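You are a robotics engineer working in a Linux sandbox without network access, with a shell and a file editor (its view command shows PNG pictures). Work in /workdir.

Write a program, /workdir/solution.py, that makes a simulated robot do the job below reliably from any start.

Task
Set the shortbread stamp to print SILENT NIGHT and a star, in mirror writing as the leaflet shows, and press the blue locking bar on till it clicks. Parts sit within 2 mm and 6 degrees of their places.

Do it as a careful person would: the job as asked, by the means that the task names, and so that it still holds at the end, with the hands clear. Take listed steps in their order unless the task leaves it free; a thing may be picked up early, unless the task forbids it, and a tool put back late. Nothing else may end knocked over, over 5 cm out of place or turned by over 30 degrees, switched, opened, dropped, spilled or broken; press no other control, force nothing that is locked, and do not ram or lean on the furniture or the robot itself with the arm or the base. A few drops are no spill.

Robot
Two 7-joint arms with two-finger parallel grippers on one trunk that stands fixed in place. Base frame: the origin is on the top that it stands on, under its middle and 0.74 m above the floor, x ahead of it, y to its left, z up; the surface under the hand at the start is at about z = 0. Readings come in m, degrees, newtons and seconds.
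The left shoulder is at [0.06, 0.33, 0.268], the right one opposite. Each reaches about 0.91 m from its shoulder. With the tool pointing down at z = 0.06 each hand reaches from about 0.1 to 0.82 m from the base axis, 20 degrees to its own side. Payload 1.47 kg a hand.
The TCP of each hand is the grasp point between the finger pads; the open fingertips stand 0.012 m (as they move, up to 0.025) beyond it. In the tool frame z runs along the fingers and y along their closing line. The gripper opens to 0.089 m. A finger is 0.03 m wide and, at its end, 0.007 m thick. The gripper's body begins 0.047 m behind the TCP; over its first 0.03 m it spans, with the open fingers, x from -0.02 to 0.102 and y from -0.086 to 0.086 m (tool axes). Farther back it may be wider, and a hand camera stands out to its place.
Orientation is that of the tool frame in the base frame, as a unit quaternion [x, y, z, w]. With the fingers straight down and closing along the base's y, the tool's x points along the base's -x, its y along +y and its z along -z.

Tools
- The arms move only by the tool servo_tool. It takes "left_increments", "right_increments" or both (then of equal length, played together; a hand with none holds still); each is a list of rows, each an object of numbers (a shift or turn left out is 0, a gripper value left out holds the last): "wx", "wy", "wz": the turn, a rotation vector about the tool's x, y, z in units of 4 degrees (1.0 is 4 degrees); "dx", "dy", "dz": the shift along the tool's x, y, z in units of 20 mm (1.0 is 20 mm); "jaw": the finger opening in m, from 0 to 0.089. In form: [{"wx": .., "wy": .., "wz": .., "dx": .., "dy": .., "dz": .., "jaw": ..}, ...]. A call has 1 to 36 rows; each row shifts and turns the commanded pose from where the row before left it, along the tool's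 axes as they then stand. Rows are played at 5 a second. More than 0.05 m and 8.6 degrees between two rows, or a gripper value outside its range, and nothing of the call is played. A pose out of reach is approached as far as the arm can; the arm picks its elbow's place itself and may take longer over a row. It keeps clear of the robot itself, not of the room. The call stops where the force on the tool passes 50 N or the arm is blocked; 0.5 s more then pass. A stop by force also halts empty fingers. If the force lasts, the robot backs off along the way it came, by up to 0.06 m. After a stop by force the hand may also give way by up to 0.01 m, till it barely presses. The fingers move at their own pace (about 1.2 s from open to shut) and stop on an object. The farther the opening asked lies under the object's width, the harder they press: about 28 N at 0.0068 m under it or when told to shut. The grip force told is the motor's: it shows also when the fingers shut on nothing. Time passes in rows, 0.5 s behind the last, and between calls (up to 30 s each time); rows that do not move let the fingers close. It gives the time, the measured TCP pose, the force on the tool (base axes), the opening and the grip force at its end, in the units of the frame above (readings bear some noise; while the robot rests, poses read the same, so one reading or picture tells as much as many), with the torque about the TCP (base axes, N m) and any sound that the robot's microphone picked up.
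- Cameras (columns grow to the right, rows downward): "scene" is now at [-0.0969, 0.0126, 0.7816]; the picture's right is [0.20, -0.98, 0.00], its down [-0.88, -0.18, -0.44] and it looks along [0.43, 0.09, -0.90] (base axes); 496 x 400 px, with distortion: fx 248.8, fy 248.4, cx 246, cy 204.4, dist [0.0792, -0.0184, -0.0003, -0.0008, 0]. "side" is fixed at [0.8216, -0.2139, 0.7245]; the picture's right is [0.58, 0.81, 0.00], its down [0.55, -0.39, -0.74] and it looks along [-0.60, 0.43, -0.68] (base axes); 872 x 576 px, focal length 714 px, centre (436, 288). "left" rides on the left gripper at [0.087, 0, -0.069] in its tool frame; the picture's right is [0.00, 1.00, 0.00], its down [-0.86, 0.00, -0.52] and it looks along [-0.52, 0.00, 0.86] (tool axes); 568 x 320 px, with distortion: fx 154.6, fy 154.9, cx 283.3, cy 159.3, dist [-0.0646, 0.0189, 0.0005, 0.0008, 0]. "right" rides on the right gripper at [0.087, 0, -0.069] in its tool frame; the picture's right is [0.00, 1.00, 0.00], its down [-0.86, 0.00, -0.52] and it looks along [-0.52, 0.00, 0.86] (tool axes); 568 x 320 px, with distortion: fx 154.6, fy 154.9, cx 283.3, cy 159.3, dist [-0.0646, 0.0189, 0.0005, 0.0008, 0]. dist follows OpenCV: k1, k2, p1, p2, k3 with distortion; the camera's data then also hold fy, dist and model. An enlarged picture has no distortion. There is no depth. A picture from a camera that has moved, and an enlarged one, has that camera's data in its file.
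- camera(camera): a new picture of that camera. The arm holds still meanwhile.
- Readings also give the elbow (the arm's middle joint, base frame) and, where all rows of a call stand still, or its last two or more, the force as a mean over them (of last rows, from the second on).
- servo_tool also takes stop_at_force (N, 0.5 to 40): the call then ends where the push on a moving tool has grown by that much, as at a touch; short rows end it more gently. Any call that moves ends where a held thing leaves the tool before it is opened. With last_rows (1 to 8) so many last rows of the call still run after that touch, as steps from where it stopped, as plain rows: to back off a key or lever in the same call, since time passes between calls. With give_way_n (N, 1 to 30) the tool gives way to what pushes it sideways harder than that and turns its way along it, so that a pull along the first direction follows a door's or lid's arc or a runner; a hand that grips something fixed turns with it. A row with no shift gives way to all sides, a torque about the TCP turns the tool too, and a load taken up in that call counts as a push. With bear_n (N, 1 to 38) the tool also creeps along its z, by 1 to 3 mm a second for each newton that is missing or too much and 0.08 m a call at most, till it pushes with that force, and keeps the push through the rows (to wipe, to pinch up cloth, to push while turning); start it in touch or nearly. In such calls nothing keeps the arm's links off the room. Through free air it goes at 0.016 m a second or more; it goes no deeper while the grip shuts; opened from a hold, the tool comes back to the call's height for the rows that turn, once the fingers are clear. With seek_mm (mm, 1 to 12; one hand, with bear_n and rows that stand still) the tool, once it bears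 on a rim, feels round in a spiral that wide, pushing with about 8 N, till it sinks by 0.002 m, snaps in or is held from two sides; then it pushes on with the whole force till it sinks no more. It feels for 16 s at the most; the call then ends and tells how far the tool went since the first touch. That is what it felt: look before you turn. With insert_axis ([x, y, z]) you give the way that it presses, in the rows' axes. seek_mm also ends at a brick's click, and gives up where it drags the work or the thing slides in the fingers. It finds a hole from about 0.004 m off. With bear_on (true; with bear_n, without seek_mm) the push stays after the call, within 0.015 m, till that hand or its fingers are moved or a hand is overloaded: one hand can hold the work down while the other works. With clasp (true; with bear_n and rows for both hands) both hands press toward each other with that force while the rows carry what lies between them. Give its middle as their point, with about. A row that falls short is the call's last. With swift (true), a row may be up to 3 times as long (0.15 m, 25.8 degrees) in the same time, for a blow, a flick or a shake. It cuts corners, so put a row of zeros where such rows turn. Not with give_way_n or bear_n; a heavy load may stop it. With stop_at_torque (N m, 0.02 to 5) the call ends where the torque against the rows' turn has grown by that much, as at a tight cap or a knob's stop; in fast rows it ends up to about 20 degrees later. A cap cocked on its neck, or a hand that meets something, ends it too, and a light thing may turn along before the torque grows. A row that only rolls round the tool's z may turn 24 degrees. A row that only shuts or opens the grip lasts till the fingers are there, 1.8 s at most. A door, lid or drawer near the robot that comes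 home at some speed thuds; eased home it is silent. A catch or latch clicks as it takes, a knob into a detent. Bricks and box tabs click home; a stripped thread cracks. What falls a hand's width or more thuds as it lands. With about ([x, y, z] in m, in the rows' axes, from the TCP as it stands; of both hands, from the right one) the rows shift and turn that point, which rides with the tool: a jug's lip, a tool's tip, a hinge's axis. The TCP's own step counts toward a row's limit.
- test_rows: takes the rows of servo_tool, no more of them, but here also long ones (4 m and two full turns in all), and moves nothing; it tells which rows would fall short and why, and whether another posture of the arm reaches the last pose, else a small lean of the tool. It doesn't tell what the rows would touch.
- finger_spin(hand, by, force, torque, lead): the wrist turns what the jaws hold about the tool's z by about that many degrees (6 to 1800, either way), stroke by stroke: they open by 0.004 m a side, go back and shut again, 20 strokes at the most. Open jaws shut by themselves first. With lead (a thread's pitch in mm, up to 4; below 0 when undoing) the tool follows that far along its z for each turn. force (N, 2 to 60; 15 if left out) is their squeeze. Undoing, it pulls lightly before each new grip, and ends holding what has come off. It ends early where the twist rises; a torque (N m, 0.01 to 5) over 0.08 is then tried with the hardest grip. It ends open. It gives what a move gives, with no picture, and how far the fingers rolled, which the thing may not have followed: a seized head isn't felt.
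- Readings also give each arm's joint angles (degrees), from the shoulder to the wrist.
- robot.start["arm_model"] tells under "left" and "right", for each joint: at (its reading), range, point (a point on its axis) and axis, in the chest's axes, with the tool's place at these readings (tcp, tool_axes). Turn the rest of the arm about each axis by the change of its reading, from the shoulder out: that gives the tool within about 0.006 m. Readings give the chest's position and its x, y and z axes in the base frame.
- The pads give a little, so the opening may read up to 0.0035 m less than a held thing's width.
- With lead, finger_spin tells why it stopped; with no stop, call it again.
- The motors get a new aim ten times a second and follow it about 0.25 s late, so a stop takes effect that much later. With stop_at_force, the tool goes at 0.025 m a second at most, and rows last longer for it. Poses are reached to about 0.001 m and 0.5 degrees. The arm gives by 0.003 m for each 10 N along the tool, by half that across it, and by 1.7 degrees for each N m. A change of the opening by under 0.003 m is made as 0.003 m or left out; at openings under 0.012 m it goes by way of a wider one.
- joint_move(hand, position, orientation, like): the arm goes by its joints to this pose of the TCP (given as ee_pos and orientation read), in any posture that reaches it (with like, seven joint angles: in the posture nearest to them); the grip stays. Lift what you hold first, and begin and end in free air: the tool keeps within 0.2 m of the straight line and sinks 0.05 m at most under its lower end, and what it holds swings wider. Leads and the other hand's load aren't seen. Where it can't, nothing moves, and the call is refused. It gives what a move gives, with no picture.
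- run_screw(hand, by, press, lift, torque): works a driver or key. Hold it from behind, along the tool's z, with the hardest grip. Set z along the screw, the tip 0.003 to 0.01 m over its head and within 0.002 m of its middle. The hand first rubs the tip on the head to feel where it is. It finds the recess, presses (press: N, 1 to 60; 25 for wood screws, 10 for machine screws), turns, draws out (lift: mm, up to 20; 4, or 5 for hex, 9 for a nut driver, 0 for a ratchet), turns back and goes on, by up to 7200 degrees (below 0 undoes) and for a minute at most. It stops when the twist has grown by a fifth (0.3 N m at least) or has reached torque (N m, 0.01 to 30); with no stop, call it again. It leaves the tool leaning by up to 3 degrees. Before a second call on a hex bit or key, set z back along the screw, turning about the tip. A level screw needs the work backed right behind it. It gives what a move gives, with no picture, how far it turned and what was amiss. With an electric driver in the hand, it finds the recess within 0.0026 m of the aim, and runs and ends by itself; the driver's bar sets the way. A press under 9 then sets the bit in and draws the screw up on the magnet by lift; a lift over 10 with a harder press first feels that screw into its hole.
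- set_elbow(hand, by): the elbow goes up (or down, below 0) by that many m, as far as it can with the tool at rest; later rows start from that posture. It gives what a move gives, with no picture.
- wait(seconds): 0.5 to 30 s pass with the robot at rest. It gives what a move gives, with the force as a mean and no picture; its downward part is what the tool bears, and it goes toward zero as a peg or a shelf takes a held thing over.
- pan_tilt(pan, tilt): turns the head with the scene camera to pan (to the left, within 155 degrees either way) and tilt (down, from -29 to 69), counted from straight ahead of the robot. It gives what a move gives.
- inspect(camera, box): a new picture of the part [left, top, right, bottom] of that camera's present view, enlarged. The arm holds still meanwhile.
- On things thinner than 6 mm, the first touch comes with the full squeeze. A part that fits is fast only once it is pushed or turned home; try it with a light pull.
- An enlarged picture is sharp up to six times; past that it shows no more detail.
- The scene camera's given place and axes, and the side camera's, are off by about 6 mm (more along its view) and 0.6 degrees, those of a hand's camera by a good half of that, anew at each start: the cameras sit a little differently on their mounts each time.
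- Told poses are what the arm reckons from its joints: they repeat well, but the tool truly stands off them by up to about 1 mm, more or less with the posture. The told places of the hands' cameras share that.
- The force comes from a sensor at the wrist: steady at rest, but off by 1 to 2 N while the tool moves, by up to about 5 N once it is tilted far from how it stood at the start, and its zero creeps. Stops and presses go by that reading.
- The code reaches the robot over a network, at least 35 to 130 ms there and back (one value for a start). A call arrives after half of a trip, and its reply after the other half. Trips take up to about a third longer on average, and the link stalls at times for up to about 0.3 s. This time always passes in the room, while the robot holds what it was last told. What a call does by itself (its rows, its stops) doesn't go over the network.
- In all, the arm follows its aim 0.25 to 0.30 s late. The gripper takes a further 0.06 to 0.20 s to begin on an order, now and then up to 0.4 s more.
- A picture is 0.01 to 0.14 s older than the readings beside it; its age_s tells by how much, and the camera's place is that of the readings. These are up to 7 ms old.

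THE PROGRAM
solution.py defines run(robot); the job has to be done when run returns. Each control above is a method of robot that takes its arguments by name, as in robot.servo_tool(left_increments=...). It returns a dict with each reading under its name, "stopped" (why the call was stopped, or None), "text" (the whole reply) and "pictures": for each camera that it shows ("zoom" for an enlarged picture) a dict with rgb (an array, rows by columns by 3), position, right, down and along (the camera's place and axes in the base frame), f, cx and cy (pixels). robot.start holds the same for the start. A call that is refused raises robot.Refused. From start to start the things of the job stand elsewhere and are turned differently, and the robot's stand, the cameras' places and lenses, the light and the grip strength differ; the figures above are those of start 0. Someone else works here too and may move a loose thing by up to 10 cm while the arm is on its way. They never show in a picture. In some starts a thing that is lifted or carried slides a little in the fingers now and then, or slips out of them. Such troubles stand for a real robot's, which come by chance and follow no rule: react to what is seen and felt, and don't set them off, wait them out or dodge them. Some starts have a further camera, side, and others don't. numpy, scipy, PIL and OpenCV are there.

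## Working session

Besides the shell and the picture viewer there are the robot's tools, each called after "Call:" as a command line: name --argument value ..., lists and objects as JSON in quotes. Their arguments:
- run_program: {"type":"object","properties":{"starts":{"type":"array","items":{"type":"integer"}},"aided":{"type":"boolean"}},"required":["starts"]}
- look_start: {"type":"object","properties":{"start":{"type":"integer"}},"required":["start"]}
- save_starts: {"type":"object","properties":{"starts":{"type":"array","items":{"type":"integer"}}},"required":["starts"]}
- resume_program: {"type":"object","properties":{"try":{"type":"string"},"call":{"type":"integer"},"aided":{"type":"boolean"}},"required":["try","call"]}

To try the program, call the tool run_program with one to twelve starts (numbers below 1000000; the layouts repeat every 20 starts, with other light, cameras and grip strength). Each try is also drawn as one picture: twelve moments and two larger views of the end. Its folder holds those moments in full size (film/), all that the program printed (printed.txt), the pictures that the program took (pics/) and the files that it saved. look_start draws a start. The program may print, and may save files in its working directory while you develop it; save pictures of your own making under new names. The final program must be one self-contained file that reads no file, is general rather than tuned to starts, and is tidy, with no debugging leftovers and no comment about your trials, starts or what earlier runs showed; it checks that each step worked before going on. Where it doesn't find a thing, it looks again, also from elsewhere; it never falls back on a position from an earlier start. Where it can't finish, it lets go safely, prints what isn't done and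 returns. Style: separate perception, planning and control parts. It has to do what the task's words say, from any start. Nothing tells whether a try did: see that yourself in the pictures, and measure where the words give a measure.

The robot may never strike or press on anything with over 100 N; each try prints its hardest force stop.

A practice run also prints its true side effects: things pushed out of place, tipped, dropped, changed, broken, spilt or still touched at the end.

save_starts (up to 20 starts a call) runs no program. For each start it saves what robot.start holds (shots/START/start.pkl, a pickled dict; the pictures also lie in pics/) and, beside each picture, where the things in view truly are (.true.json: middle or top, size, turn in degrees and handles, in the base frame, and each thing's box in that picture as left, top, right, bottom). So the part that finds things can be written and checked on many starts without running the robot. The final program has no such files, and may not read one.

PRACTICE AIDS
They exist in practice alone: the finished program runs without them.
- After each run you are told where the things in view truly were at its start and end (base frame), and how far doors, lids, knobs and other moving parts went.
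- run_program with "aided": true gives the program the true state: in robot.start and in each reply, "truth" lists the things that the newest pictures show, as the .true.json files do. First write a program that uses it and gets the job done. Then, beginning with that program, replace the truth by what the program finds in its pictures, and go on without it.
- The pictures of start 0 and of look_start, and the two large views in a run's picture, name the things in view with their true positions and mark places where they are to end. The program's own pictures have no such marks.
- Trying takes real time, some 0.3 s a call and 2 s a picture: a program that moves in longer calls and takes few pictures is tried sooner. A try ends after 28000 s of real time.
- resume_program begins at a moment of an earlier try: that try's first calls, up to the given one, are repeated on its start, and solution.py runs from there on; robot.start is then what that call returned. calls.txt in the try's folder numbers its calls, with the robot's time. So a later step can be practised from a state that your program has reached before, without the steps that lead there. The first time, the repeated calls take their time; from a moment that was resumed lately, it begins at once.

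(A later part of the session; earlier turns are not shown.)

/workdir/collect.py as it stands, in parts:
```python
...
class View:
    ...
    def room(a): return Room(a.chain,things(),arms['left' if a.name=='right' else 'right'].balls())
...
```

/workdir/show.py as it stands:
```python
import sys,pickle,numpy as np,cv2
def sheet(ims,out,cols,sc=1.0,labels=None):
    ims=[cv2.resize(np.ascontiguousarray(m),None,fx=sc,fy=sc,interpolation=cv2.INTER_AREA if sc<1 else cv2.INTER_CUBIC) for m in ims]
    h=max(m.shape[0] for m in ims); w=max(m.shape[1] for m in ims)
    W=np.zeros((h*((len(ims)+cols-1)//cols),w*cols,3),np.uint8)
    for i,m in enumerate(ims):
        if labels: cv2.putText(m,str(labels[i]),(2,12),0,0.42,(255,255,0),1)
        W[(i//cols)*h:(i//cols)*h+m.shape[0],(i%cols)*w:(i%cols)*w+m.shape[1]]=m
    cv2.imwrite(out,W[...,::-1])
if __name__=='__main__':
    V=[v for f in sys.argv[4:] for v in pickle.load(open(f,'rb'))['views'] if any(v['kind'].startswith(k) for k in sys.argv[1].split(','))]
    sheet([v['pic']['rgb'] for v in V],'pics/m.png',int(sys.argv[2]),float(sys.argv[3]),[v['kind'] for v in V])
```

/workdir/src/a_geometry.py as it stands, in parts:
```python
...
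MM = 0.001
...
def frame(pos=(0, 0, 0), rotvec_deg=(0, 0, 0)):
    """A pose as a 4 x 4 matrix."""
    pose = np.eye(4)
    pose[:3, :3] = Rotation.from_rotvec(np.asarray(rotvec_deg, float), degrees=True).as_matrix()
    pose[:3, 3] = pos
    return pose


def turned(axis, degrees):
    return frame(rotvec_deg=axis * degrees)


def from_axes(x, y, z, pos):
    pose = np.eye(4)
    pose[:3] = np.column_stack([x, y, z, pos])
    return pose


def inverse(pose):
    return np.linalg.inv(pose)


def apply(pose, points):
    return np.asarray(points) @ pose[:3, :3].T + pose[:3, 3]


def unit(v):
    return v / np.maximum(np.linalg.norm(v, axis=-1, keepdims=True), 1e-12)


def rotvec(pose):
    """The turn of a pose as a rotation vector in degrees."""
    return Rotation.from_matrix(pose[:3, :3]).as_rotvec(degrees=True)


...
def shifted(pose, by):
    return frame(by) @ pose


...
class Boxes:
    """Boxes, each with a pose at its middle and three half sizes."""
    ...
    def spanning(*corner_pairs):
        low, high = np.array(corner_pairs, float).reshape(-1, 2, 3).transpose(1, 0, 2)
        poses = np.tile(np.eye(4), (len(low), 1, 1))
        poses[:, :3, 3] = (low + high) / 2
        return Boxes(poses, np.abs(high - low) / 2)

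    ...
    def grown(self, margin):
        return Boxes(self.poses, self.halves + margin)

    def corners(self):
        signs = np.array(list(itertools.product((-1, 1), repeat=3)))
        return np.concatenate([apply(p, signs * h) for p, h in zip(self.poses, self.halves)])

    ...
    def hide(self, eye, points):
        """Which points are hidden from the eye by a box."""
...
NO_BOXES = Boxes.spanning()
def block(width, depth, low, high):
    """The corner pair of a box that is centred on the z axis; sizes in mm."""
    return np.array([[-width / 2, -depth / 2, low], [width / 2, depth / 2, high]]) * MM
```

View /workdir/pics/m.png

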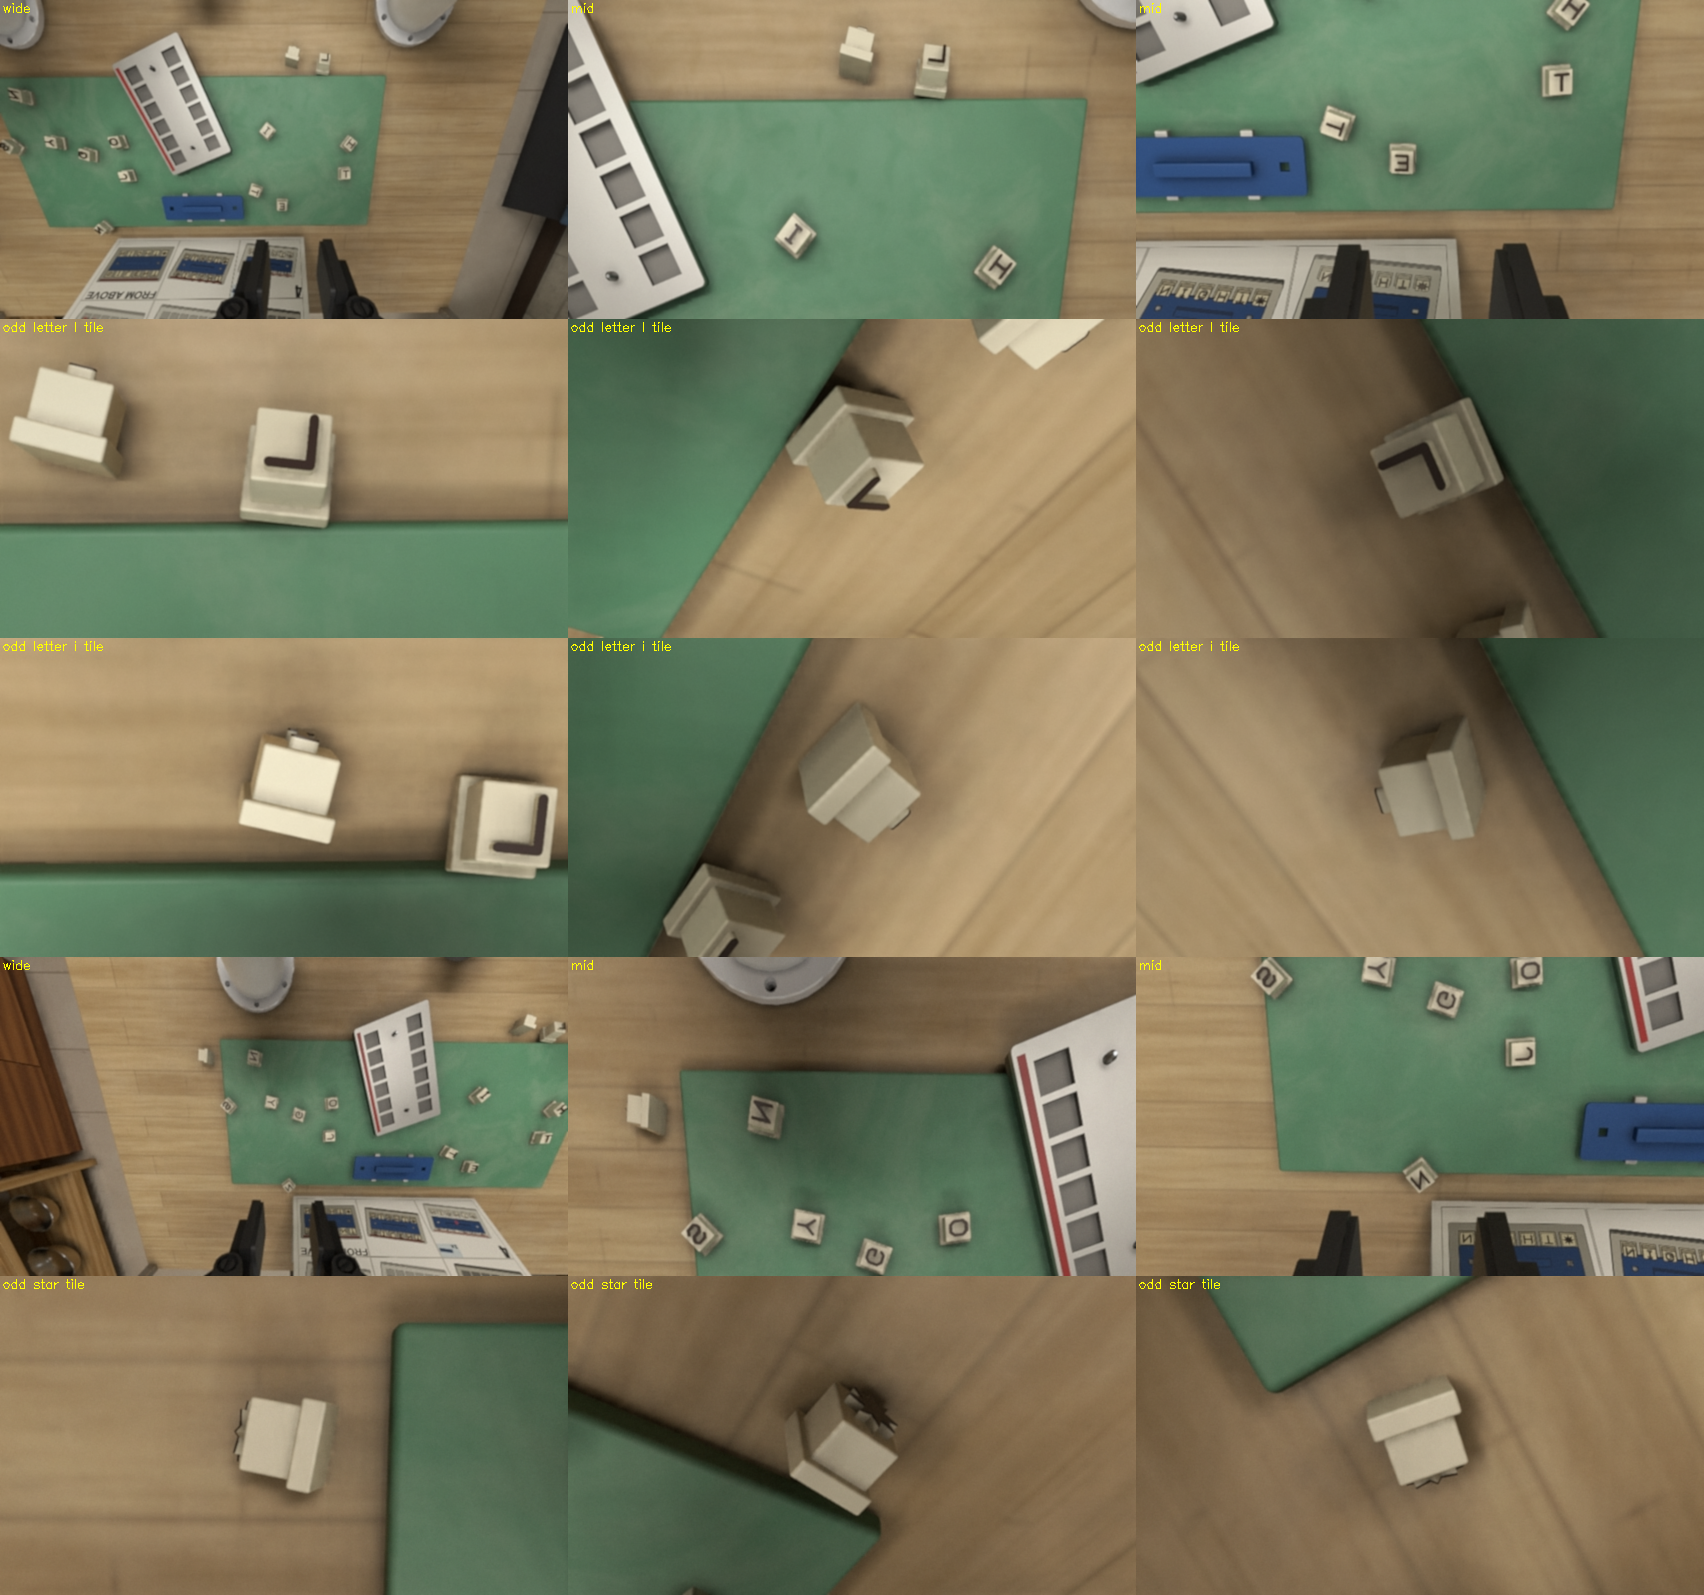

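```bash
cd /workdir; cat > t_glyph.py <<'EOF'
exec(open('src/a_geometry.py').read())
import pickle,glob
from show import sheet
d=pickle.load(open(glob.glob('data/c_265_100_534.pkl')[0],'rb'))
ims=[];lab=[];seen=set()
for v in d['views']:
    if v['kind'].startswith('top'):
        t=min([t for t in d['truth'] if 'tile' in t['name']],key=lambda t:np.linalg.norm(np.array(t['centre'][:2])-v['target'][:2]))
        p=v['pic']; C=from_axes(p['right'],p['down'],p['along'],p['position'])
        T=frame([*t['centre'][:2],0.032])@turned(Z,t['yaw'])
        g=np.arange(-200,200)*0.1*MM; xx,yy=np.meshgrid(g,-g)
        q=apply(inverse(C)@T,np.stack([xx,yy,0*xx],-1))
        im=cv2.remap(p['rgb'],(p['cx']+p['f']*q[...,0]/q[...,2]).astype('f4'),(p['cy']+p['f']*q[...,1]/q[...,2]).astype('f4'),cv2.INTER_CUBIC)
        ims.append(im); lab.append(v['kind']+' %.0f'%p['f'])
sheet(ims,'pics/m.png',5,0.85,lab)
EOF
python3 t_glyph.py; cp pics/m.png pics/m2.png; python3 show.py side,bar,plate 5 0.6 data/c_265_100*.pkl
```

```text
(no output)
```

View /workdir/pics/m2.png

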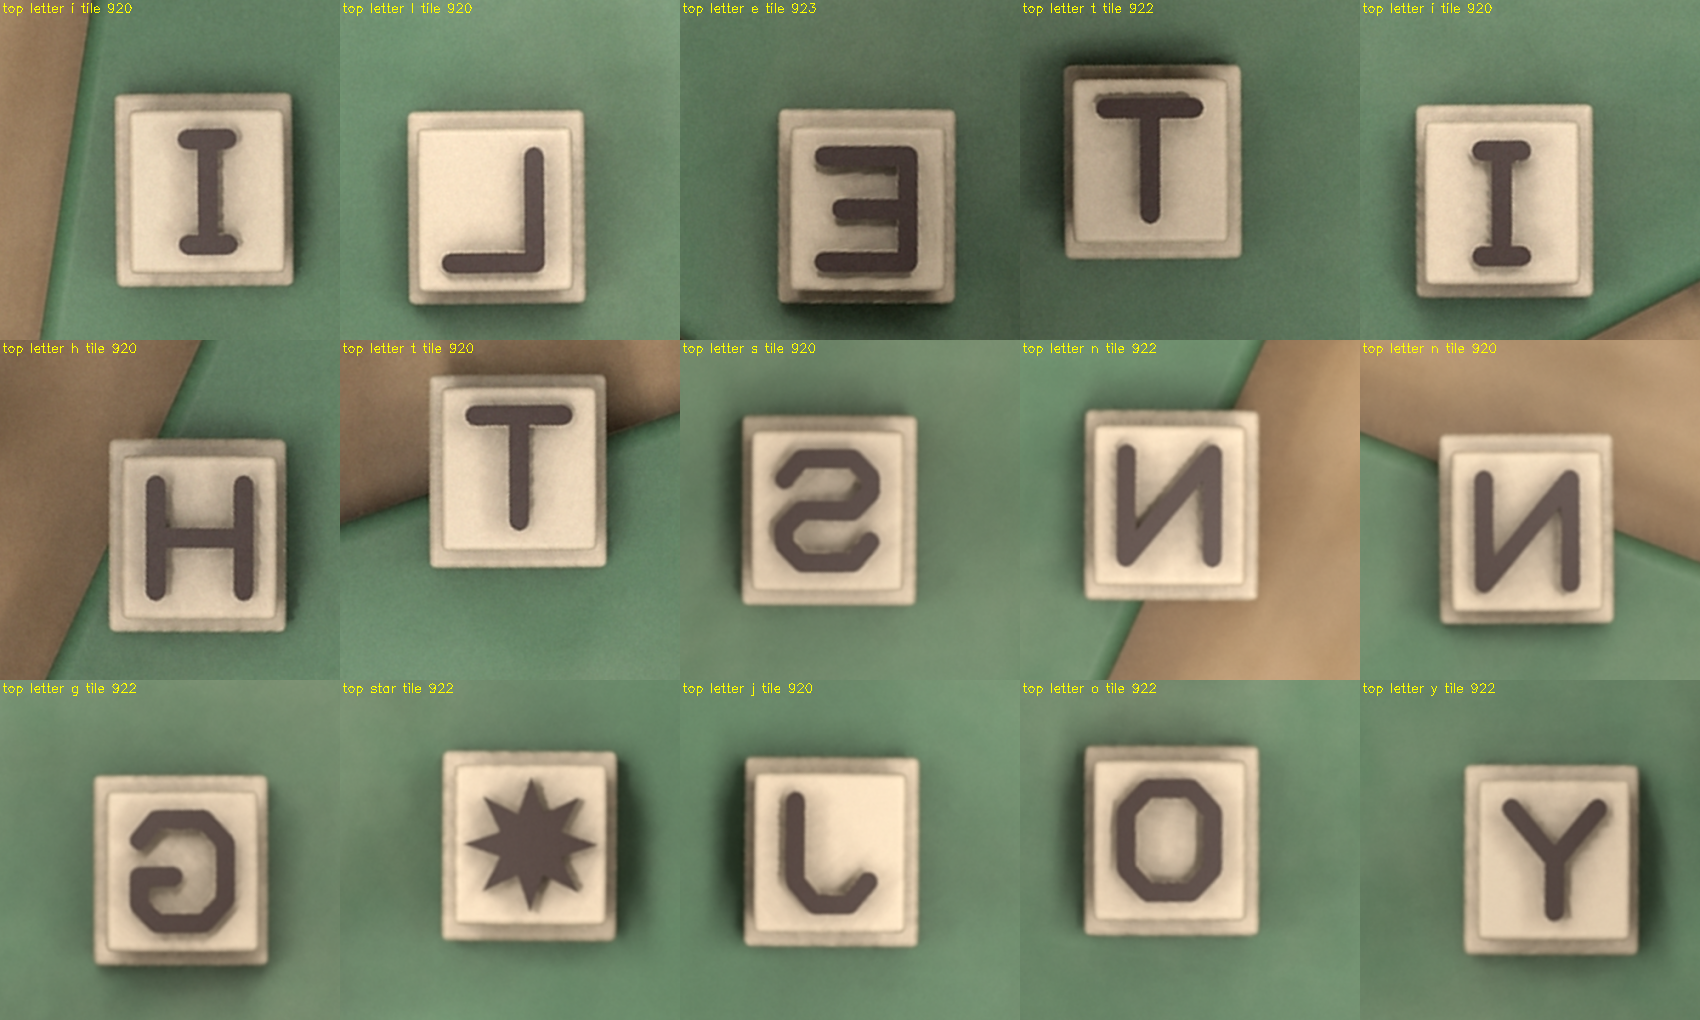

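View /workdir/pics/m.png

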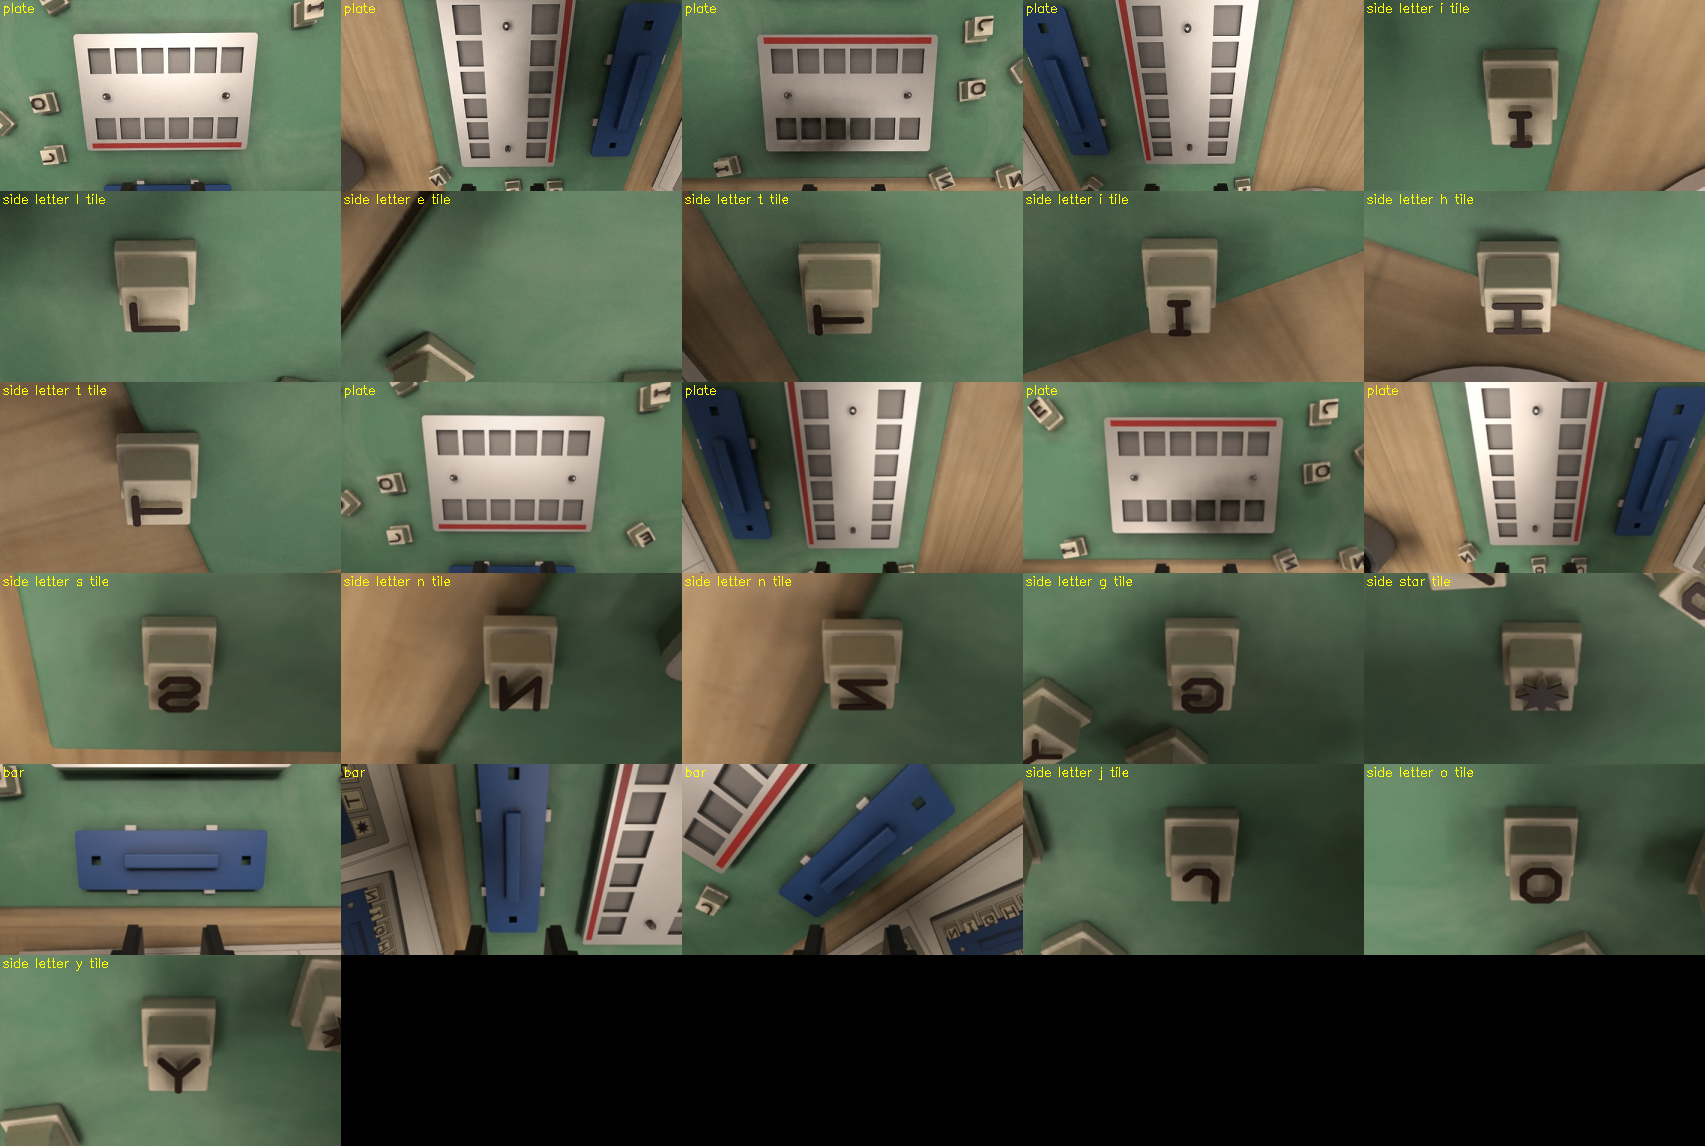

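```bash
cd /workdir/src && cat > c_parts.py <<'EOF'


# =============================================================================
# The parts
# =============================================================================

@dataclass
class Outline:
    """Sample points on the edges that a part shows in a picture, in the part's axes.

    An edge lies between the faces `top` and `side`. A printed edge (dark = 1) is darker
    away from `side`; the other edges are rounded and may show either way round.
    """
    points: np.ndarray
    top: np.ndarray
    side: np.ndarray
    dark: np.ndarray
    weight: np.ndarray

    def __add__(self, other):
        return Outline(*(np.concatenate([a, b]) for a, b in zip(vars(self).values(), vars(other).values())))

    def __getitem__(self, keep):
        return Outline(*(values[keep] for values in vars(self).values()))


def edge(a, b, top, side, step, dark=0, weight=1.0, trim=1.2 * MM):
    length = np.linalg.norm(b - a)
    count = max(1, int(round((length - 2 * trim) / step)))
    part = (trim + (np.arange(count) + 0.5) / count * (length - 2 * trim)) / length
    ones = np.ones(count)
    return Outline(a + np.outer(part, b - a), np.outer(ones, top), np.outer(ones, side),
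                   dark * ones, weight * ones)


def joined(outlines):
    first, *rest = outlines
    return sum(rest, first)


def rim(corners, level, step, top=Z, **style):
    """The four level edges of a box at its low (0) or high (1) end."""
    low, high = corners
    z = corners[level][2]
    ring = np.array([(low[0], low[1], z), (high[0], low[1], z), (high[0], high[1], z), (low[0], high[1], z)])
    return joined([edge(ring[k], ring[(k + 1) % 4], top, side, step, **style)
                   for k, side in enumerate((-Y, X, Y, -X))])


def uprights(corners, step, **style):
    return joined([edge(np.array([corners[i][0], corners[j][1], corners[0][2]]),
                        np.array([corners[i][0], corners[j][1], corners[1][2]]),
                        X * (2 * i - 1), Y * (2 * j - 1), step, **style)
                   for i in (0, 1) for j in (0, 1)])


def moved(corners, x, y):
    return corners + np.array([x, y, 0]) * MM
EOF
cat > d_perception.py <<'EOF'


# =============================================================================
# Perception: pictures and model fitting
# =============================================================================

PIXEL_CENTRE = 0.5
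EDGE_ROUNDING = 0.6 * MM


class View:
    """An undistorted picture with its camera's pose."""

    def __init__(self, picture, mount_error=np.eye(4)):
        self.rgb = picture["rgb"].astype(np.float32)
        self.f = float(picture["f"])
        self.centre = np.array([picture["cx"], picture["cy"]], float) - PIXEL_CENTRE
        axes = Rotation.from_matrix(np.column_stack([picture[k] for k in ("right", "down", "along")]))
        self.told = frame(picture["position"], axes.as_rotvec(degrees=True))
        self.pose = self.told @ mount_error
        self.smooth = cv2.GaussianBlur(self.rgb, (0, 0), 0.8)
        self.blockers = NO_BOXES

    @property
    def eye(self):
        return self.pose[:3, 3]

    def project(self, points):
        seen = (points - self.eye) @ self.pose[:3, :3]
        return self.centre + self.f * seen[..., :2] / np.maximum(seen[..., 2:], 1e-6)

    def on_level(self, pixels, z):
        """Where the rays through these pixels meet the level plane at z."""
        flat = (np.asarray(pixels, float) - self.centre) / self.f
        rays = np.concatenate([flat, np.ones_like(flat[..., :1])], axis=-1) @ self.pose[:3, :3].T
        return self.eye + rays * ((z - self.eye[2]) / np.minimum(rays[..., 2:], -1e-6))

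    def contains(self, pixels, border=0.0):
        size = np.array(self.rgb.shape[1::-1]) - 1
        return ((pixels >= border) & (pixels <= size - border)).all(axis=-1)

    def sample(self, pixels, image=None):
        pixels = pixels.astype(np.float32)
        return cv2.remap(self.smooth if image is None else image, pixels[..., 0], pixels[..., 1],
                         cv2.INTER_LINEAR, borderMode=cv2.BORDER_REPLICATE)

    def scale_at(self, point):
        """Pixels per metre at this point of the room."""
        return self.f / ((point - self.eye) @ self.pose[:3, 2])


def visible_edges(view, outline, solid, pose):
    """The edge samples that a view shows: outline, room points, pixels and picture normals."""
    eye = apply(inverse(pose), view.eye)
    sight = unit(eye - outline.points)
    on_top, on_side = (sight * outline.top).sum(1), (sight * outline.side).sum(1)
    tangent, bisector = np.cross(outline.top, outline.side), outline.top + outline.side
    across = unit(np.cross(tangent, sight))
    across *= np.sign((across * np.where(outline.dark[:, None] > 0, outline.side, bisector)).sum(1))[:, None]
    crest = np.where(((on_top > 0) & (on_side > 0))[:, None], unit(bisector), across)
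    local = outline.points + (outline.dark == 0)[:, None] * EDGE_ROUNDING * (crest - bisector)
    points = apply(pose, local)
    pixels = view.project(points)
    keep = np.where(outline.dark > 0, on_top > 0.2, np.maximum(on_top, on_side) > 0) & view.contains(pixels, 2)
    keep &= ~solid.grown(-0.15 * MM).hide(eye, outline.points) & ~view.blockers.hide(view.eye, points)
    points, pixels = points[keep], pixels[keep]
    ahead = unit(view.project(points + MM * tangent[keep] @ pose[:3, :3].T) - pixels)
    normals = np.column_stack([-ahead[:, 1], ahead[:, 0]])
    outward = view.project(points + MM * across[keep] @ pose[:3, :3].T) - pixels
    return outline[keep], points, pixels, normals * np.sign((normals * outward).sum(1))[:, None]


def nearest_steps(view, pixels, normals, dark, reach):
    """For each sample, the offset in pixels of the nearest clear step in colour, and its clearness."""
    along = np.arange(-np.ceil(reach) - 2, np.ceil(reach) + 2.5, 0.5)
    line = pixels[:, None] + along[:, None] * normals[:, None]
    beside = 1.5 * normals[:, None, ::-1] * (1, -1)
    profile = (view.sample(line - beside) + view.sample(line) + view.sample(line + beside)) / 3
    slope = (profile[:, 2:] - profile[:, :-2]) / (profile.mean(axis=(1, 2))[:, None, None] + 25)
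    strength = np.where(dark[:, None] > 0, slope.mean(axis=2), np.sqrt((slope ** 2).mean(axis=2)))
    before, here, after = strength[:, :-2], strength[:, 1:-1], strength[:, 2:]
    along = along[2:-2]
    merit = np.where((here >= before) & (here > after) & (here > 0), here, 0) * np.exp(-2 * (along / reach) ** 2)
    best = (np.arange(len(pixels)), merit.argmax(axis=1))
    bend = np.minimum(before[best] - 2 * here[best] + after[best], -1e-9)
    offset = along[best[1]] + 0.25 * np.clip((before[best] - after[best]) / bend, -1, 1)
    peak = np.where(merit[best] > 0, here[best], 0)
    return offset, peak ** 2 / (peak ** 2 + 0.02 ** 2)


@dataclass
class Fit:
    """A fitted pose, the share of its visible edges that the pictures confirm, and their number."""
    pose: np.ndarray
    support: float
    samples: int


def fit_outline(views, outline, solid, pose, reach, give=(1.0,) * 3 + (90.0,) * 3, axes=np.eye(3)):
    """Moves a part's pose till its outline lies on the edges in the pictures.

    reach is how far off (m) the edges may be at first; give is how far the pose may be
    expected to be off, in m along and in degrees about the given axes.
    """
    stiffness = np.append(1 / np.concatenate([give[:3], np.radians(give[3:])]) ** 2, 1 / 0.5 ** 2)
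    total, support, samples = np.zeros(7), 0.0, 0
    for narrowing in (1, 1, 0.7, 0.5, 0.35, 0.25, 0.15, 0.1, 0.1):
        rows, misses, weights, confirmed = [], [], [], []
        for view in views:
            seen, points, pixels, normals = visible_edges(view, outline, solid, pose)
            if not len(points):
                continue
            scale = view.scale_at(pose[:3, 3])
            width = max(2.0, reach * narrowing * scale)
            offset, clear = nearest_steps(view, pixels, normals, seen.dark, width)
            offset = offset - total[6] * seen.dark
            ray = (points - view.eye) @ view.pose[:3, :3]
            pull = np.column_stack([normals, -(normals * ray[:, :2]).sum(1) / ray[:, 2]])
            pull = (pull * view.f / ray[:, 2:]) @ view.pose[:3, :3].T
            rows.append(np.column_stack([pull @ axes, np.cross(points - pose[:3, 3], pull) @ axes, seen.dark]))
            misses.append(offset)
            weights.append(seen.weight * clear / (1 + (offset / (0.35 * width)) ** 2) ** 2 / (0.6 * width) ** 2)
            confirmed.append(clear * np.exp(-0.5 * (offset / max(1.0, 0.3 * MM * scale)) ** 2))
        if not rows:
            break
        rows, misses, weights, confirmed = map(np.concatenate, (rows, misses, weights, confirmed))
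        step = np.linalg.solve(rows.T @ (weights[:, None] * rows) + np.diag(stiffness),
                               rows.T @ (weights * misses) - stiffness * total)
        total += step
        pose = frame(pose[:3, 3] + axes @ step[:3], np.degrees(axes @ step[3:6])) @ shifted(pose, -pose[:3, 3])
        support, samples = float(confirmed.mean()), len(confirmed)
    return Fit(pose, support, samples)
EOF
cd /workdir; cat > dev.py <<'EOF'
import pickle,glob,time,sys
from show import sheet
def load(*names):
    for n in names: exec(open(f'/workdir/src/{n}.py').read(),globals())
def draw(view,outline,solid,pose,sc=1,im=None,col=(255,0,0)):
    if im is None: im=cv2.resize(view.rgb.astype('u1'),None,fx=sc,fy=sc,interpolation=cv2.INTER_CUBIC)
    _,_,px,_=visible_edges(view,outline,solid,pose)
    for p in (px+0.5)*sc-0.5: cv2.circle(im,(int(p[0]*16),int(p[1]*16)),12,col,-1,cv2.LINE_AA,4)
    return im
EOF
cat > t_plate.py <<'EOF'
import dev; dev.load('a_geometry','b_robot','c_parts','d_perception'); from dev import *
np.set_printoptions(precision=3,suppress=True,linewidth=160)
def plate(pitch=28,row=36,w=23,h=25,sy=55.5,sh=6,sw=164):
    o=[rim(moved(block(w,h,0,0),(k-2.5)*pitch,s*row),1,3*MM,dark=1) for k in range(6) for s in (1,-1)]
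    return joined(o), rim(moved(block(sw,sh,0,0),0,sy),1,3*MM,dark=1)
for f in glob.glob('data/c_*.pkl'):
    d=pickle.load(open(f,'rb')); t=[t for t in d['truth'] if t['name']=='stamp plate'][0]
    P0=frame([*t['centre'][:2],0.024])@turned(Z,t['yaw'])
    acc=[];ims=[]
    for v in d['views']:
        if v['kind']!='plate': continue
        V=View(v['pic']); po,st=plate()
        r=fit_outline([V],po+st,NO_BOXES,P0,8*MM); r=fit_outline([V],po,NO_BOXES,r.pose,2*MM)
        print(v['arm'],r.pose[:3,3]*1e3,rotvec(inverse(P0)@r.pose),round(r.support,2))
        g=np.mgrid[-70:70.01:.1,-100:100.01:.1]*MM
        ims.append(V.sample(V.project(apply(r.pose,np.stack([g[1],-g[0],0*g[0]],-1)))))
        for o in (po,st):
            s,pts,px,n=visible_edges(V,o,NO_BOXES,r.pose); off,cl=nearest_steps(V,px,n,s.dark,3)
            q=apply(inverse(r.pose),V.on_level(px+off[:,None]*n,0)*0+pts); sc=np.linalg.norm(V.project(pts+MM*s.side@r.pose[:3,:3].T)-px,axis=1)
            for p,sd,e in zip(s.points,s.side,off/sc): acc.append((o is st,round(sd[0]),round(sd[1]),round(p@np.abs(sd)*1e3,1),e))
    acc=np.array(acc)
    print(' '.join(f'{k[0]:.0f}|{"x" if k[1] else "y"}{k[3]}:{np.median(acc[(acc[:,:4]==k).all(1),4]):.2f}' for k in np.unique(acc[:,:4],axis=0)))
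    cv2.imwrite('pics/m.png',np.mean(ims,0)[...,::-1][::2,::2])
EOF
python3 t_plate.py
```

```text
left [266.681  96.603  31.929] [-0.083  0.185  0.256] 0.98
left [262.003 101.315  31.971] [-0.018  0.165  0.22 ] 0.98
left [264.363 103.976  32.021] [ 0.006 -0.074  0.174] 0.98
left [269.63   98.825  32.302] [-0.155  0.046  0.263] 0.98
right [265.93  102.025  28.22 ] [0.025 0.109 0.101] 0.98
right [263.369 100.461  28.611] [-0.13  -0.089  0.163] 0.98
right [264.188  98.716  28.586] [-0.028  0.115  0.131] 0.97
right [267.194 100.578  28.484] [0.068 0.145 0.111] 0.97
0|x-81.5:-0.04 0|x-53.5:0.01 0|x-25.5:-0.01 0|x2.5:-0.01 0|x30.5:0.01 0|x58.5:-0.04 0|y-48.5:-0.02 0|y23.5:-0.07 0|y-23.5:-0.01 0|y48.5:-0.08 0|x-58.5:-0.05 0|x-30.5:-0.02 0|x-2.5:-0.01 0|x25.5:0.00 0|x53.5:0.01 0|x81.5:-0.02 1|x-82.0:-0.40 1|y52.5:-0.67 1|y58.5:0.62 1|x82.0:-0.51
left [218.369 -70.892  25.518] [ 0.119 -0.287 -0.09 ] 0.98
left [223.984 -69.56   24.39 ] [-0.398 -0.254 -0.164] 0.98
left [224.489 -76.027  25.545] [ 0.085  0.15  -0.073] 0.98
left [219.717 -76.199  24.348] [ 0.322  0.096 -0.16 ] 0.98
right [223.941 -71.47   18.263] [-0.16   0.216 -0.962] 0.98
right [221.574 -67.851  19.196] [-0.142 -0.298 -0.91 ] 0.98
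right [220.196 -72.357  18.083] [ 0.051 -0.19  -0.994] 0.98
right [221.918 -76.673  19.259] [ 0.101  0.346 -0.891] 0.98
0|x-81.5:-0.20 0|x-53.5:-0.16 0|x-25.5:-0.09 0|x2.5:-0.07 0|x30.5:-0.08 0|x58.5:-0.09 0|y-48.5:-0.05 0|y23.5:-0.08 0|y-23.5:-0.06 0|y48.5:-0.07 0|x-58.5:-0.20 0|x-30.5:-0.14 0|x-2.5:-0.09 0|x25.5:-0.06 0|x53.5:-0.08 0|x81.5:-0.11 1|x-82.0:-0.97 1|y52.5:-0.75 1|y58.5:0.49 1|x82.0:0.13[ WARN:0@2.653] global loadsave.cpp:1063 imwrite_ Unsupported depth image for selected encoder is fallbacked to CV_8U.
```

```bash
cd /workdir; cat > t_plate.py <<'EOF'
import dev; dev.load('a_geometry','b_robot','c_parts','d_perception'); from dev import *
np.set_printoptions(precision=2,suppress=True,linewidth=160)
po=joined([rim(moved(block(23,25,0,0),(k-2.5)*28,s*36),1,3*MM,dark=1) for k in range(6) for s in (1,-1)]+[rim(moved(block(163,6,0,0),0,56),1,3*MM,dark=1)])
cal={}
for f in glob.glob('data/c_*.pkl'):
    d=pickle.load(open(f,'rb')); t=[t for t in d['truth'] if t['name']=='stamp plate'][0]
    P0=frame([*t['centre'][:2],0.024])@turned(Z,t['yaw'])
    for arm in ('left','right'):
        obs=[]
        for v in d['views']:
            if v['arm']!=arm or v['kind'] not in('plate','wide'): continue
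            V=View(v['pic'])
            r=max((fit_outline([V],po,NO_BOXES,shifted(P0,np.array(s)*MM),8*MM) for s in [(0,0,0),(3,3,0),(-3,3,0),(3,-3,0),(-3,-3,0)]),key=lambda r:r.support)
            r=fit_outline([V],po,NO_BOXES,r.pose,2*MM)
            obs.append((V.told,inverse(V.pose)@r.pose,r.support))
        pts=np.array([[x,y,0] for x in(-.07,.07) for y in (-.04,.04)])
        for free in (0,1):
            def res(p):
                E=frame(p[:3]*MM,p[3:6]); P=frame(p[6:9]*MM)@P0@turned(Z,p[9])
                return np.concatenate([(apply(T@E,apply(S,pts)*(1+free*p[10]/100))-apply(P,pts)).ravel()*1e3 for T,S,_ in obs]+[[p[8]/0.5,p[10]*0.01]])
            s=least_squares(res,np.zeros(11)); print(arm,s.x,'rms',np.sqrt(np.mean(s.fun**2)).round(2),np.round([o[2] for o in obs],2))
            if not free: cal[(f,arm)]=(frame(s.x[:3]*MM,s.x[3:6]),frame(s.x[6:9]*MM)@P0@turned(Z,s.x[9]))
pickle.dump(cal,open('data/cal.pk','wb'))
EOF
python3 t_plate.py
```

```text
left [ 4.71 -3.69  7.24 -0.13 -0.28  0.19  0.85  0.25  0.16 -0.07  0.  ] rms 0.25 [0.98 0.98 0.98 0.97 0.98]
left [ 4.62 -3.83  7.66 -0.13 -0.28  0.19  0.86  0.31  0.15 -0.07 -0.17] rms 0.22 [0.98 0.98 0.98 0.97 0.98]
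right [-1.57 -2.75  3.8  -0.14 -0.01 -0.1   0.28  0.31  0.19  0.21  0.  ] rms 0.23 [0.97 0.97 0.97 0.96 0.97]
right [-1.63 -2.67  3.55 -0.14 -0.01 -0.1   0.27  0.35  0.19  0.21  0.1 ] rms 0.21 [0.97 0.97 0.97 0.96 0.97]
left [-2.9   2.13  1.89 -0.18  0.13  0.31 -0.13 -0.96  0.19 -0.36  0.  ] rms 0.19 [0.98 0.98 0.97 0.98 0.98]
left [-2.93  2.06  2.07 -0.19  0.13  0.31 -0.12 -0.94  0.19 -0.36 -0.07] rms 0.18 [0.98 0.98 0.97 0.98 0.98]
right [ 1.33 -0.23 -6.11  0.13 -0.19 -0.66 -0.17 -0.09  0.2  -0.42  0.  ] rms 0.32 [0.98 0.98 0.98 0.98 0.97]
right [ 1.23 -0.02 -6.67  0.13 -0.18 -0.66 -0.2  -0.01  0.21 -0.41  0.22] rms 0.28 [0.98 0.98 0.98 0.98 0.97]
```

```bash
cd /workdir; cat > t_tile.py <<'EOF'
import dev; dev.load('a_geometry','b_robot','c_parts','d_perception'); from dev import *
np.set_printoptions(precision=2,suppress=True,linewidth=160)
a,b=5.2,6.2
G={'T':[[(-a,b),(a,b)],[(0,b),(0,-b)]],'L':[[(4.7,b),(4.7,-b),(-4.7,-b)]],'E':[[(-4.7,b),(4.7,b),(4.7,-b),(-4.7,-b)],[(4.7,0),(-2.8,0)]],
'I':[[(0,b),(0,-b)],[(-2.3,b),(2.3,b)],[(-2.3,-b),(2.3,-b)]],'H':[[(-a,b),(-a,-b)],[(a,b),(a,-b)],[(-a,0),(a,0)]],'N':[[(-a,b),(-a,-b),(a,b),(a,-b)]],
'S':[[(-a,3.4),(-2.6,b),(2.6,b),(a,3.4),(a,1.9),(2.6,0),(-2.6,0),(-a,-1.9),(-a,-3.4),(-2.6,-b),(2.6,-b),(a,-3.4)]],
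'G':[[(-a,3.1),(-2.6,b),(2.6,b),(a,3.1),(a,-3.1),(2.6,-b),(-2.6,-b),(-a,-3.1),(-a,-0.6),(-1,-0.6)]],
'J':[[(-4.2,b),(-4.2,-3.4),(-1.7,-b),(2.1,-b),(4.6,-3.4)]],'O':[[(-a,3.1),(-2.6,b),(2.6,b),(a,3.1),(a,-3.1),(2.6,-b),(-2.6,-b),(-a,-3.1),(-a,3.1)]],'Y':[[(-a,b),(0,0),(a,b)],[(0,0),(0,-b)]]}
def mask(k):
    m=np.zeros((401,401),np.uint8); px=lambda p:np.round((np.array(p)*20+200)*16).astype(np.int32)
    if k=='*':
        t=np.arange(16)*np.pi/8; r=np.where(np.arange(16)%2,3.9,8.0); cv2.fillPoly(m,[px(np.c_[r*np.cos(t),r*np.sin(t)])],255,8,4)
    else: cv2.polylines(m,[px(s) for s in G[k]],False,255,44,8,4)
    return m
def glyph(k,z=22):
    m=mask(k); s=cv2.GaussianBlur(m.astype('f4'),(0,0),3); gy,gx=np.gradient(s)
    c=np.concatenate([c[::12,0] for c in cv2.findContours(m,cv2.RETR_LIST,cv2.CHAIN_APPROX_NONE)[0]])
    n=-unit(np.c_[gx[c[:,1],c[:,0]],gy[c[:,1],c[:,0]],0*c[:,0]]); o=np.ones(len(c))
    return Outline(np.c_[(c-200)/20,z*o]*MM,np.outer(o,Z),n,o,o)
FL,BD=block(22,24,0,5),block(17.6,19.4,5,19)
parts=dict(fb=rim(FL,0,MM,top=-Z),ft=rim(FL,1,MM),fu=uprights(FL,MM),bt=rim(BD,1,MM),bu=uprights(BD,MM))
solid=Boxes.spanning(FL,BD)
cal=pickle.load(open('data/cal.pk','rb')); acc={}; ims=[]; gp={}
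for f in glob.glob('data/c_*.pkl'):
    d=pickle.load(open(f,'rb'))
    for v in d['views']:
        if v['kind'][:3] not in('top','sid') or (f,v['arm']) not in cal: continue
        t=min([t for t in d['truth'] if 'tile' in t['name']],key=lambda t:np.linalg.norm(np.array(t['centre'][:2])-v['target'][:2]))
        k='*' if 'star' in t['name'] else t['name'][7].upper()
        V=View(v['pic'],cal[(f,v['arm'])][0]); T=frame([*t['centre'][:2],0.0102])@turned(Z,t['yaw'])
        g=glyph(k); give=(1,1,1e-6,1e-3,1e-3,90)
        r=fit_outline([V],g,NO_BOXES,T,2*MM,give)
        if r.support<0.6: print('bad',v['kind'],r.support); continue
        top=v['kind'][:3]
        for n,o in list(parts.items())+[('g',g)]:
            s,pts,px,nn=visible_edges(V,o,solid,r.pose)
            if not len(px): continue
            off,cl=nearest_steps(V,px,nn,s.dark,7); e=off/V.scale_at(r.pose[:3,3])*1e3
            eye=unit(apply(inverse(r.pose),V.eye)*[1,1,0])
            if n=='g':
                if top=='top':
                    q=apply(inverse(r.pose),V.on_level(px+off[:,None]*nn,r.pose[2,3]+0.022))[:,:2]*1e3; gp.setdefault(k,[]).append(q)
                acc.setdefault((top,n,'','all'),[]).extend(e); continue
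            for sd,tp,ee,c in zip(s.side,s.top,e,cl):
                if n in('fu','bu'): acc.setdefault((top,n,'','near' if (sd+tp)@eye>0 else 'far'),[]).append(ee)
                elif c>0.3: acc.setdefault((top,n,'x' if abs(sd[0])>.5 else 'y','' if top=='top' else 'near' if sd@eye>.7 else 'far' if sd@eye<-.7 else 'lat'),[]).append(ee)
        if len(ims)<6 : ims.append(draw(V,joined([g,*parts.values()]),solid,r.pose,3)[150:800,500:1200])
        acc.setdefault((top,'pose','',''),[]).append((r.pose[:3,3]-T[:3,3])[:2]@unit((V.eye-T[:3,3])[:2])*1e3)
for k in sorted(acc): print(k,len(acc[k]),np.percentile(acc[k],[25,50,75]))
sheet(ims,'pics/m.png',3,0.8)
def dist(q,segs):
    D=[]
    for s in segs:
        for A,B in zip(s[:-1],s[1:]):
            t=np.clip((q-A)@(B-A)/((B-A)@(B-A)),0,1); D.append(np.linalg.norm(q-A-t[:,None]*(B-A),axis=1))
    return np.min(D,0)
for k in G:
    q=np.concatenate(gp[k]); p0=np.concatenate([np.array(s,float) for s in G[k]]); cut=np.cumsum([len(s) for s in G[k]])[:-1]
    s=least_squares(lambda p:np.r_[dist(q,np.split(p[1:].reshape(-1,2),cut))-p[0],0.1*(p[1:]-p0.ravel())],np.r_[1.1,p0.ravel()],loss='soft_l1',f_scale=0.05)
    print(k,s.x[:1],s.x[1:].reshape(-1,2).round(2).tolist())
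q=np.concatenate(gp['*']); th=np.abs((np.arctan2(q[:,1],q[:,0])+np.pi/8)%(np.pi/4)-np.pi/8); r=np.hypot(*q.T); m=(th>0.06)&(th<0.33)
c=np.polyfit((r*np.sin(th))[m],(r*np.cos(th))[m],1); print('star',c[1],c[1]/(np.cos(np.pi/8)-c[0]*np.sin(np.pi/8)))
EOF
python3 t_tile.py
```

```text
bad side letter e tile 0.035100678637022056
bad top letter n tile 0.5322440160136078
bad top letter i tile 0.577472019480817
('sid', 'bt', 'x', 'far') 186 [0.22 0.32 0.7 ]
('sid', 'bt', 'x', 'lat') 476 [-0.13  0.07  0.39]
('sid', 'bt', 'x', 'near') 187 [0.03 0.09 0.13]
('sid', 'bt', 'y', 'far') 210 [-0.08 -0.04  0.75]
('sid', 'bt', 'y', 'lat') 330 [-0.53 -0.34 -0.05]
('sid', 'bt', 'y', 'near') 210 [-0.3 -0.2 -0.1]
('sid', 'bu', '', 'near') 600 [-0.37 -0.14  0.1 ]
('sid', 'fb', 'x', 'near') 242 [-0.65 -0.59 -0.47]
('sid', 'fb', 'y', 'near') 280 [-0.64 -0.54  0.02]
('sid', 'ft', 'x', 'far') 7 [0.9  0.92 0.95]
('sid', 'ft', 'x', 'lat') 616 [-0.22 -0.07  0.12]
('sid', 'ft', 'x', 'near') 242 [-0.9  -0.85 -0.78]
('sid', 'ft', 'y', 'far') 7 [0.81 0.88 0.9 ]
('sid', 'ft', 'y', 'lat') 440 [-0.31 -0.1   0.12]
('sid', 'ft', 'y', 'near') 280 [-0.9  -0.83 -0.75]
('sid', 'fu', '', 'near') 150 [-0.35 -0.2  -0.01]
('sid', 'g', '', 'all') 2562 [-0.03  0.04  0.22]
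('sid', 'pose', '', '') 25 [0.96 1.11 1.49]
('top', 'bt', 'x', '') 816 [-0.25 -0.1   0.07]
('top', 'bt', 'y', '') 720 [-0.71 -0.54 -0.32]
('top', 'ft', 'x', '') 1056 [-0.2  -0.07  0.1 ]
('top', 'ft', 'y', '') 960 [-0.28 -0.09  0.09]
('top', 'g', '', 'all') 2495 [-0.1   0.01  0.08]
('top', 'pose', '', '') 24 [-0.61 -0.15  0.31]
T [1.13] [[-4.84, 6.19], [4.83, 6.21], [0.03, 6.2], [-0.02, -5.6]]
L [1.13] [[4.71, 5.63], [4.69, -6.19], [-4.6, -6.2]]
E [1.11] [[-4.64, 6.03], [4.67, 6.03], [4.66, -5.92], [-4.66, -5.88], [4.67, 0.01], [-2.66, 0.06]]
I [1.17] [[0.04, 5.67], [0.02, -6.19], [-2.14, 5.66], [2.11, 5.68], [-2.07, -6.19], [2.1, -6.17]]
H [1.11] [[-4.68, 5.88], [-4.67, -5.9], [5.19, 5.86], [5.21, -5.88], [-4.68, 0.04], [5.2, -0.03]]
N [1.1] [[-4.72, 6.17], [-4.75, -5.65], [5.19, 6.17], [5.2, -5.58]]
S [1.13] [[-4.96, 3.56], [-3.05, 5.88], [2.81, 5.98], [4.84, 3.77], [4.85, 2.25], [2.88, 0.04], [-2.96, -0.06], [-5.05, -2.06], [-4.9, -4.01], [-2.83, -6.02], [2.97, -5.88], [4.9, -3.59]]
G [1.11] [[-4.73, 3.59], [-2.75, 5.97], [2.64, 6.01], [5.16, 3.31], [5.2, -3.19], [2.69, -5.9], [-2.64, -5.97], [-4.71, -3.86], [-4.71, -0.63], [-0.85, -0.57]]
J [1.17] [[-4.29, 5.5], [-4.23, -3.36], [-1.79, -6.19], [2.12, -6.1], [4.24, -3.58]]
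O [1.14] [[-5.17, 3.07], [-2.07, 6.0], [2.85, 5.62], [5.02, 2.83], [4.56, -3.78], [2.0, -6.23], [-2.82, -5.91], [-5.07, -3.22], [-5.33, 3.13]]
Y [1.13] [[-4.9, 5.84], [0.03, -0.0], [4.86, 5.84], [0.03, -0.0], [0.01, -5.83]]
star 6.849746110430194 4.492677640795897
```

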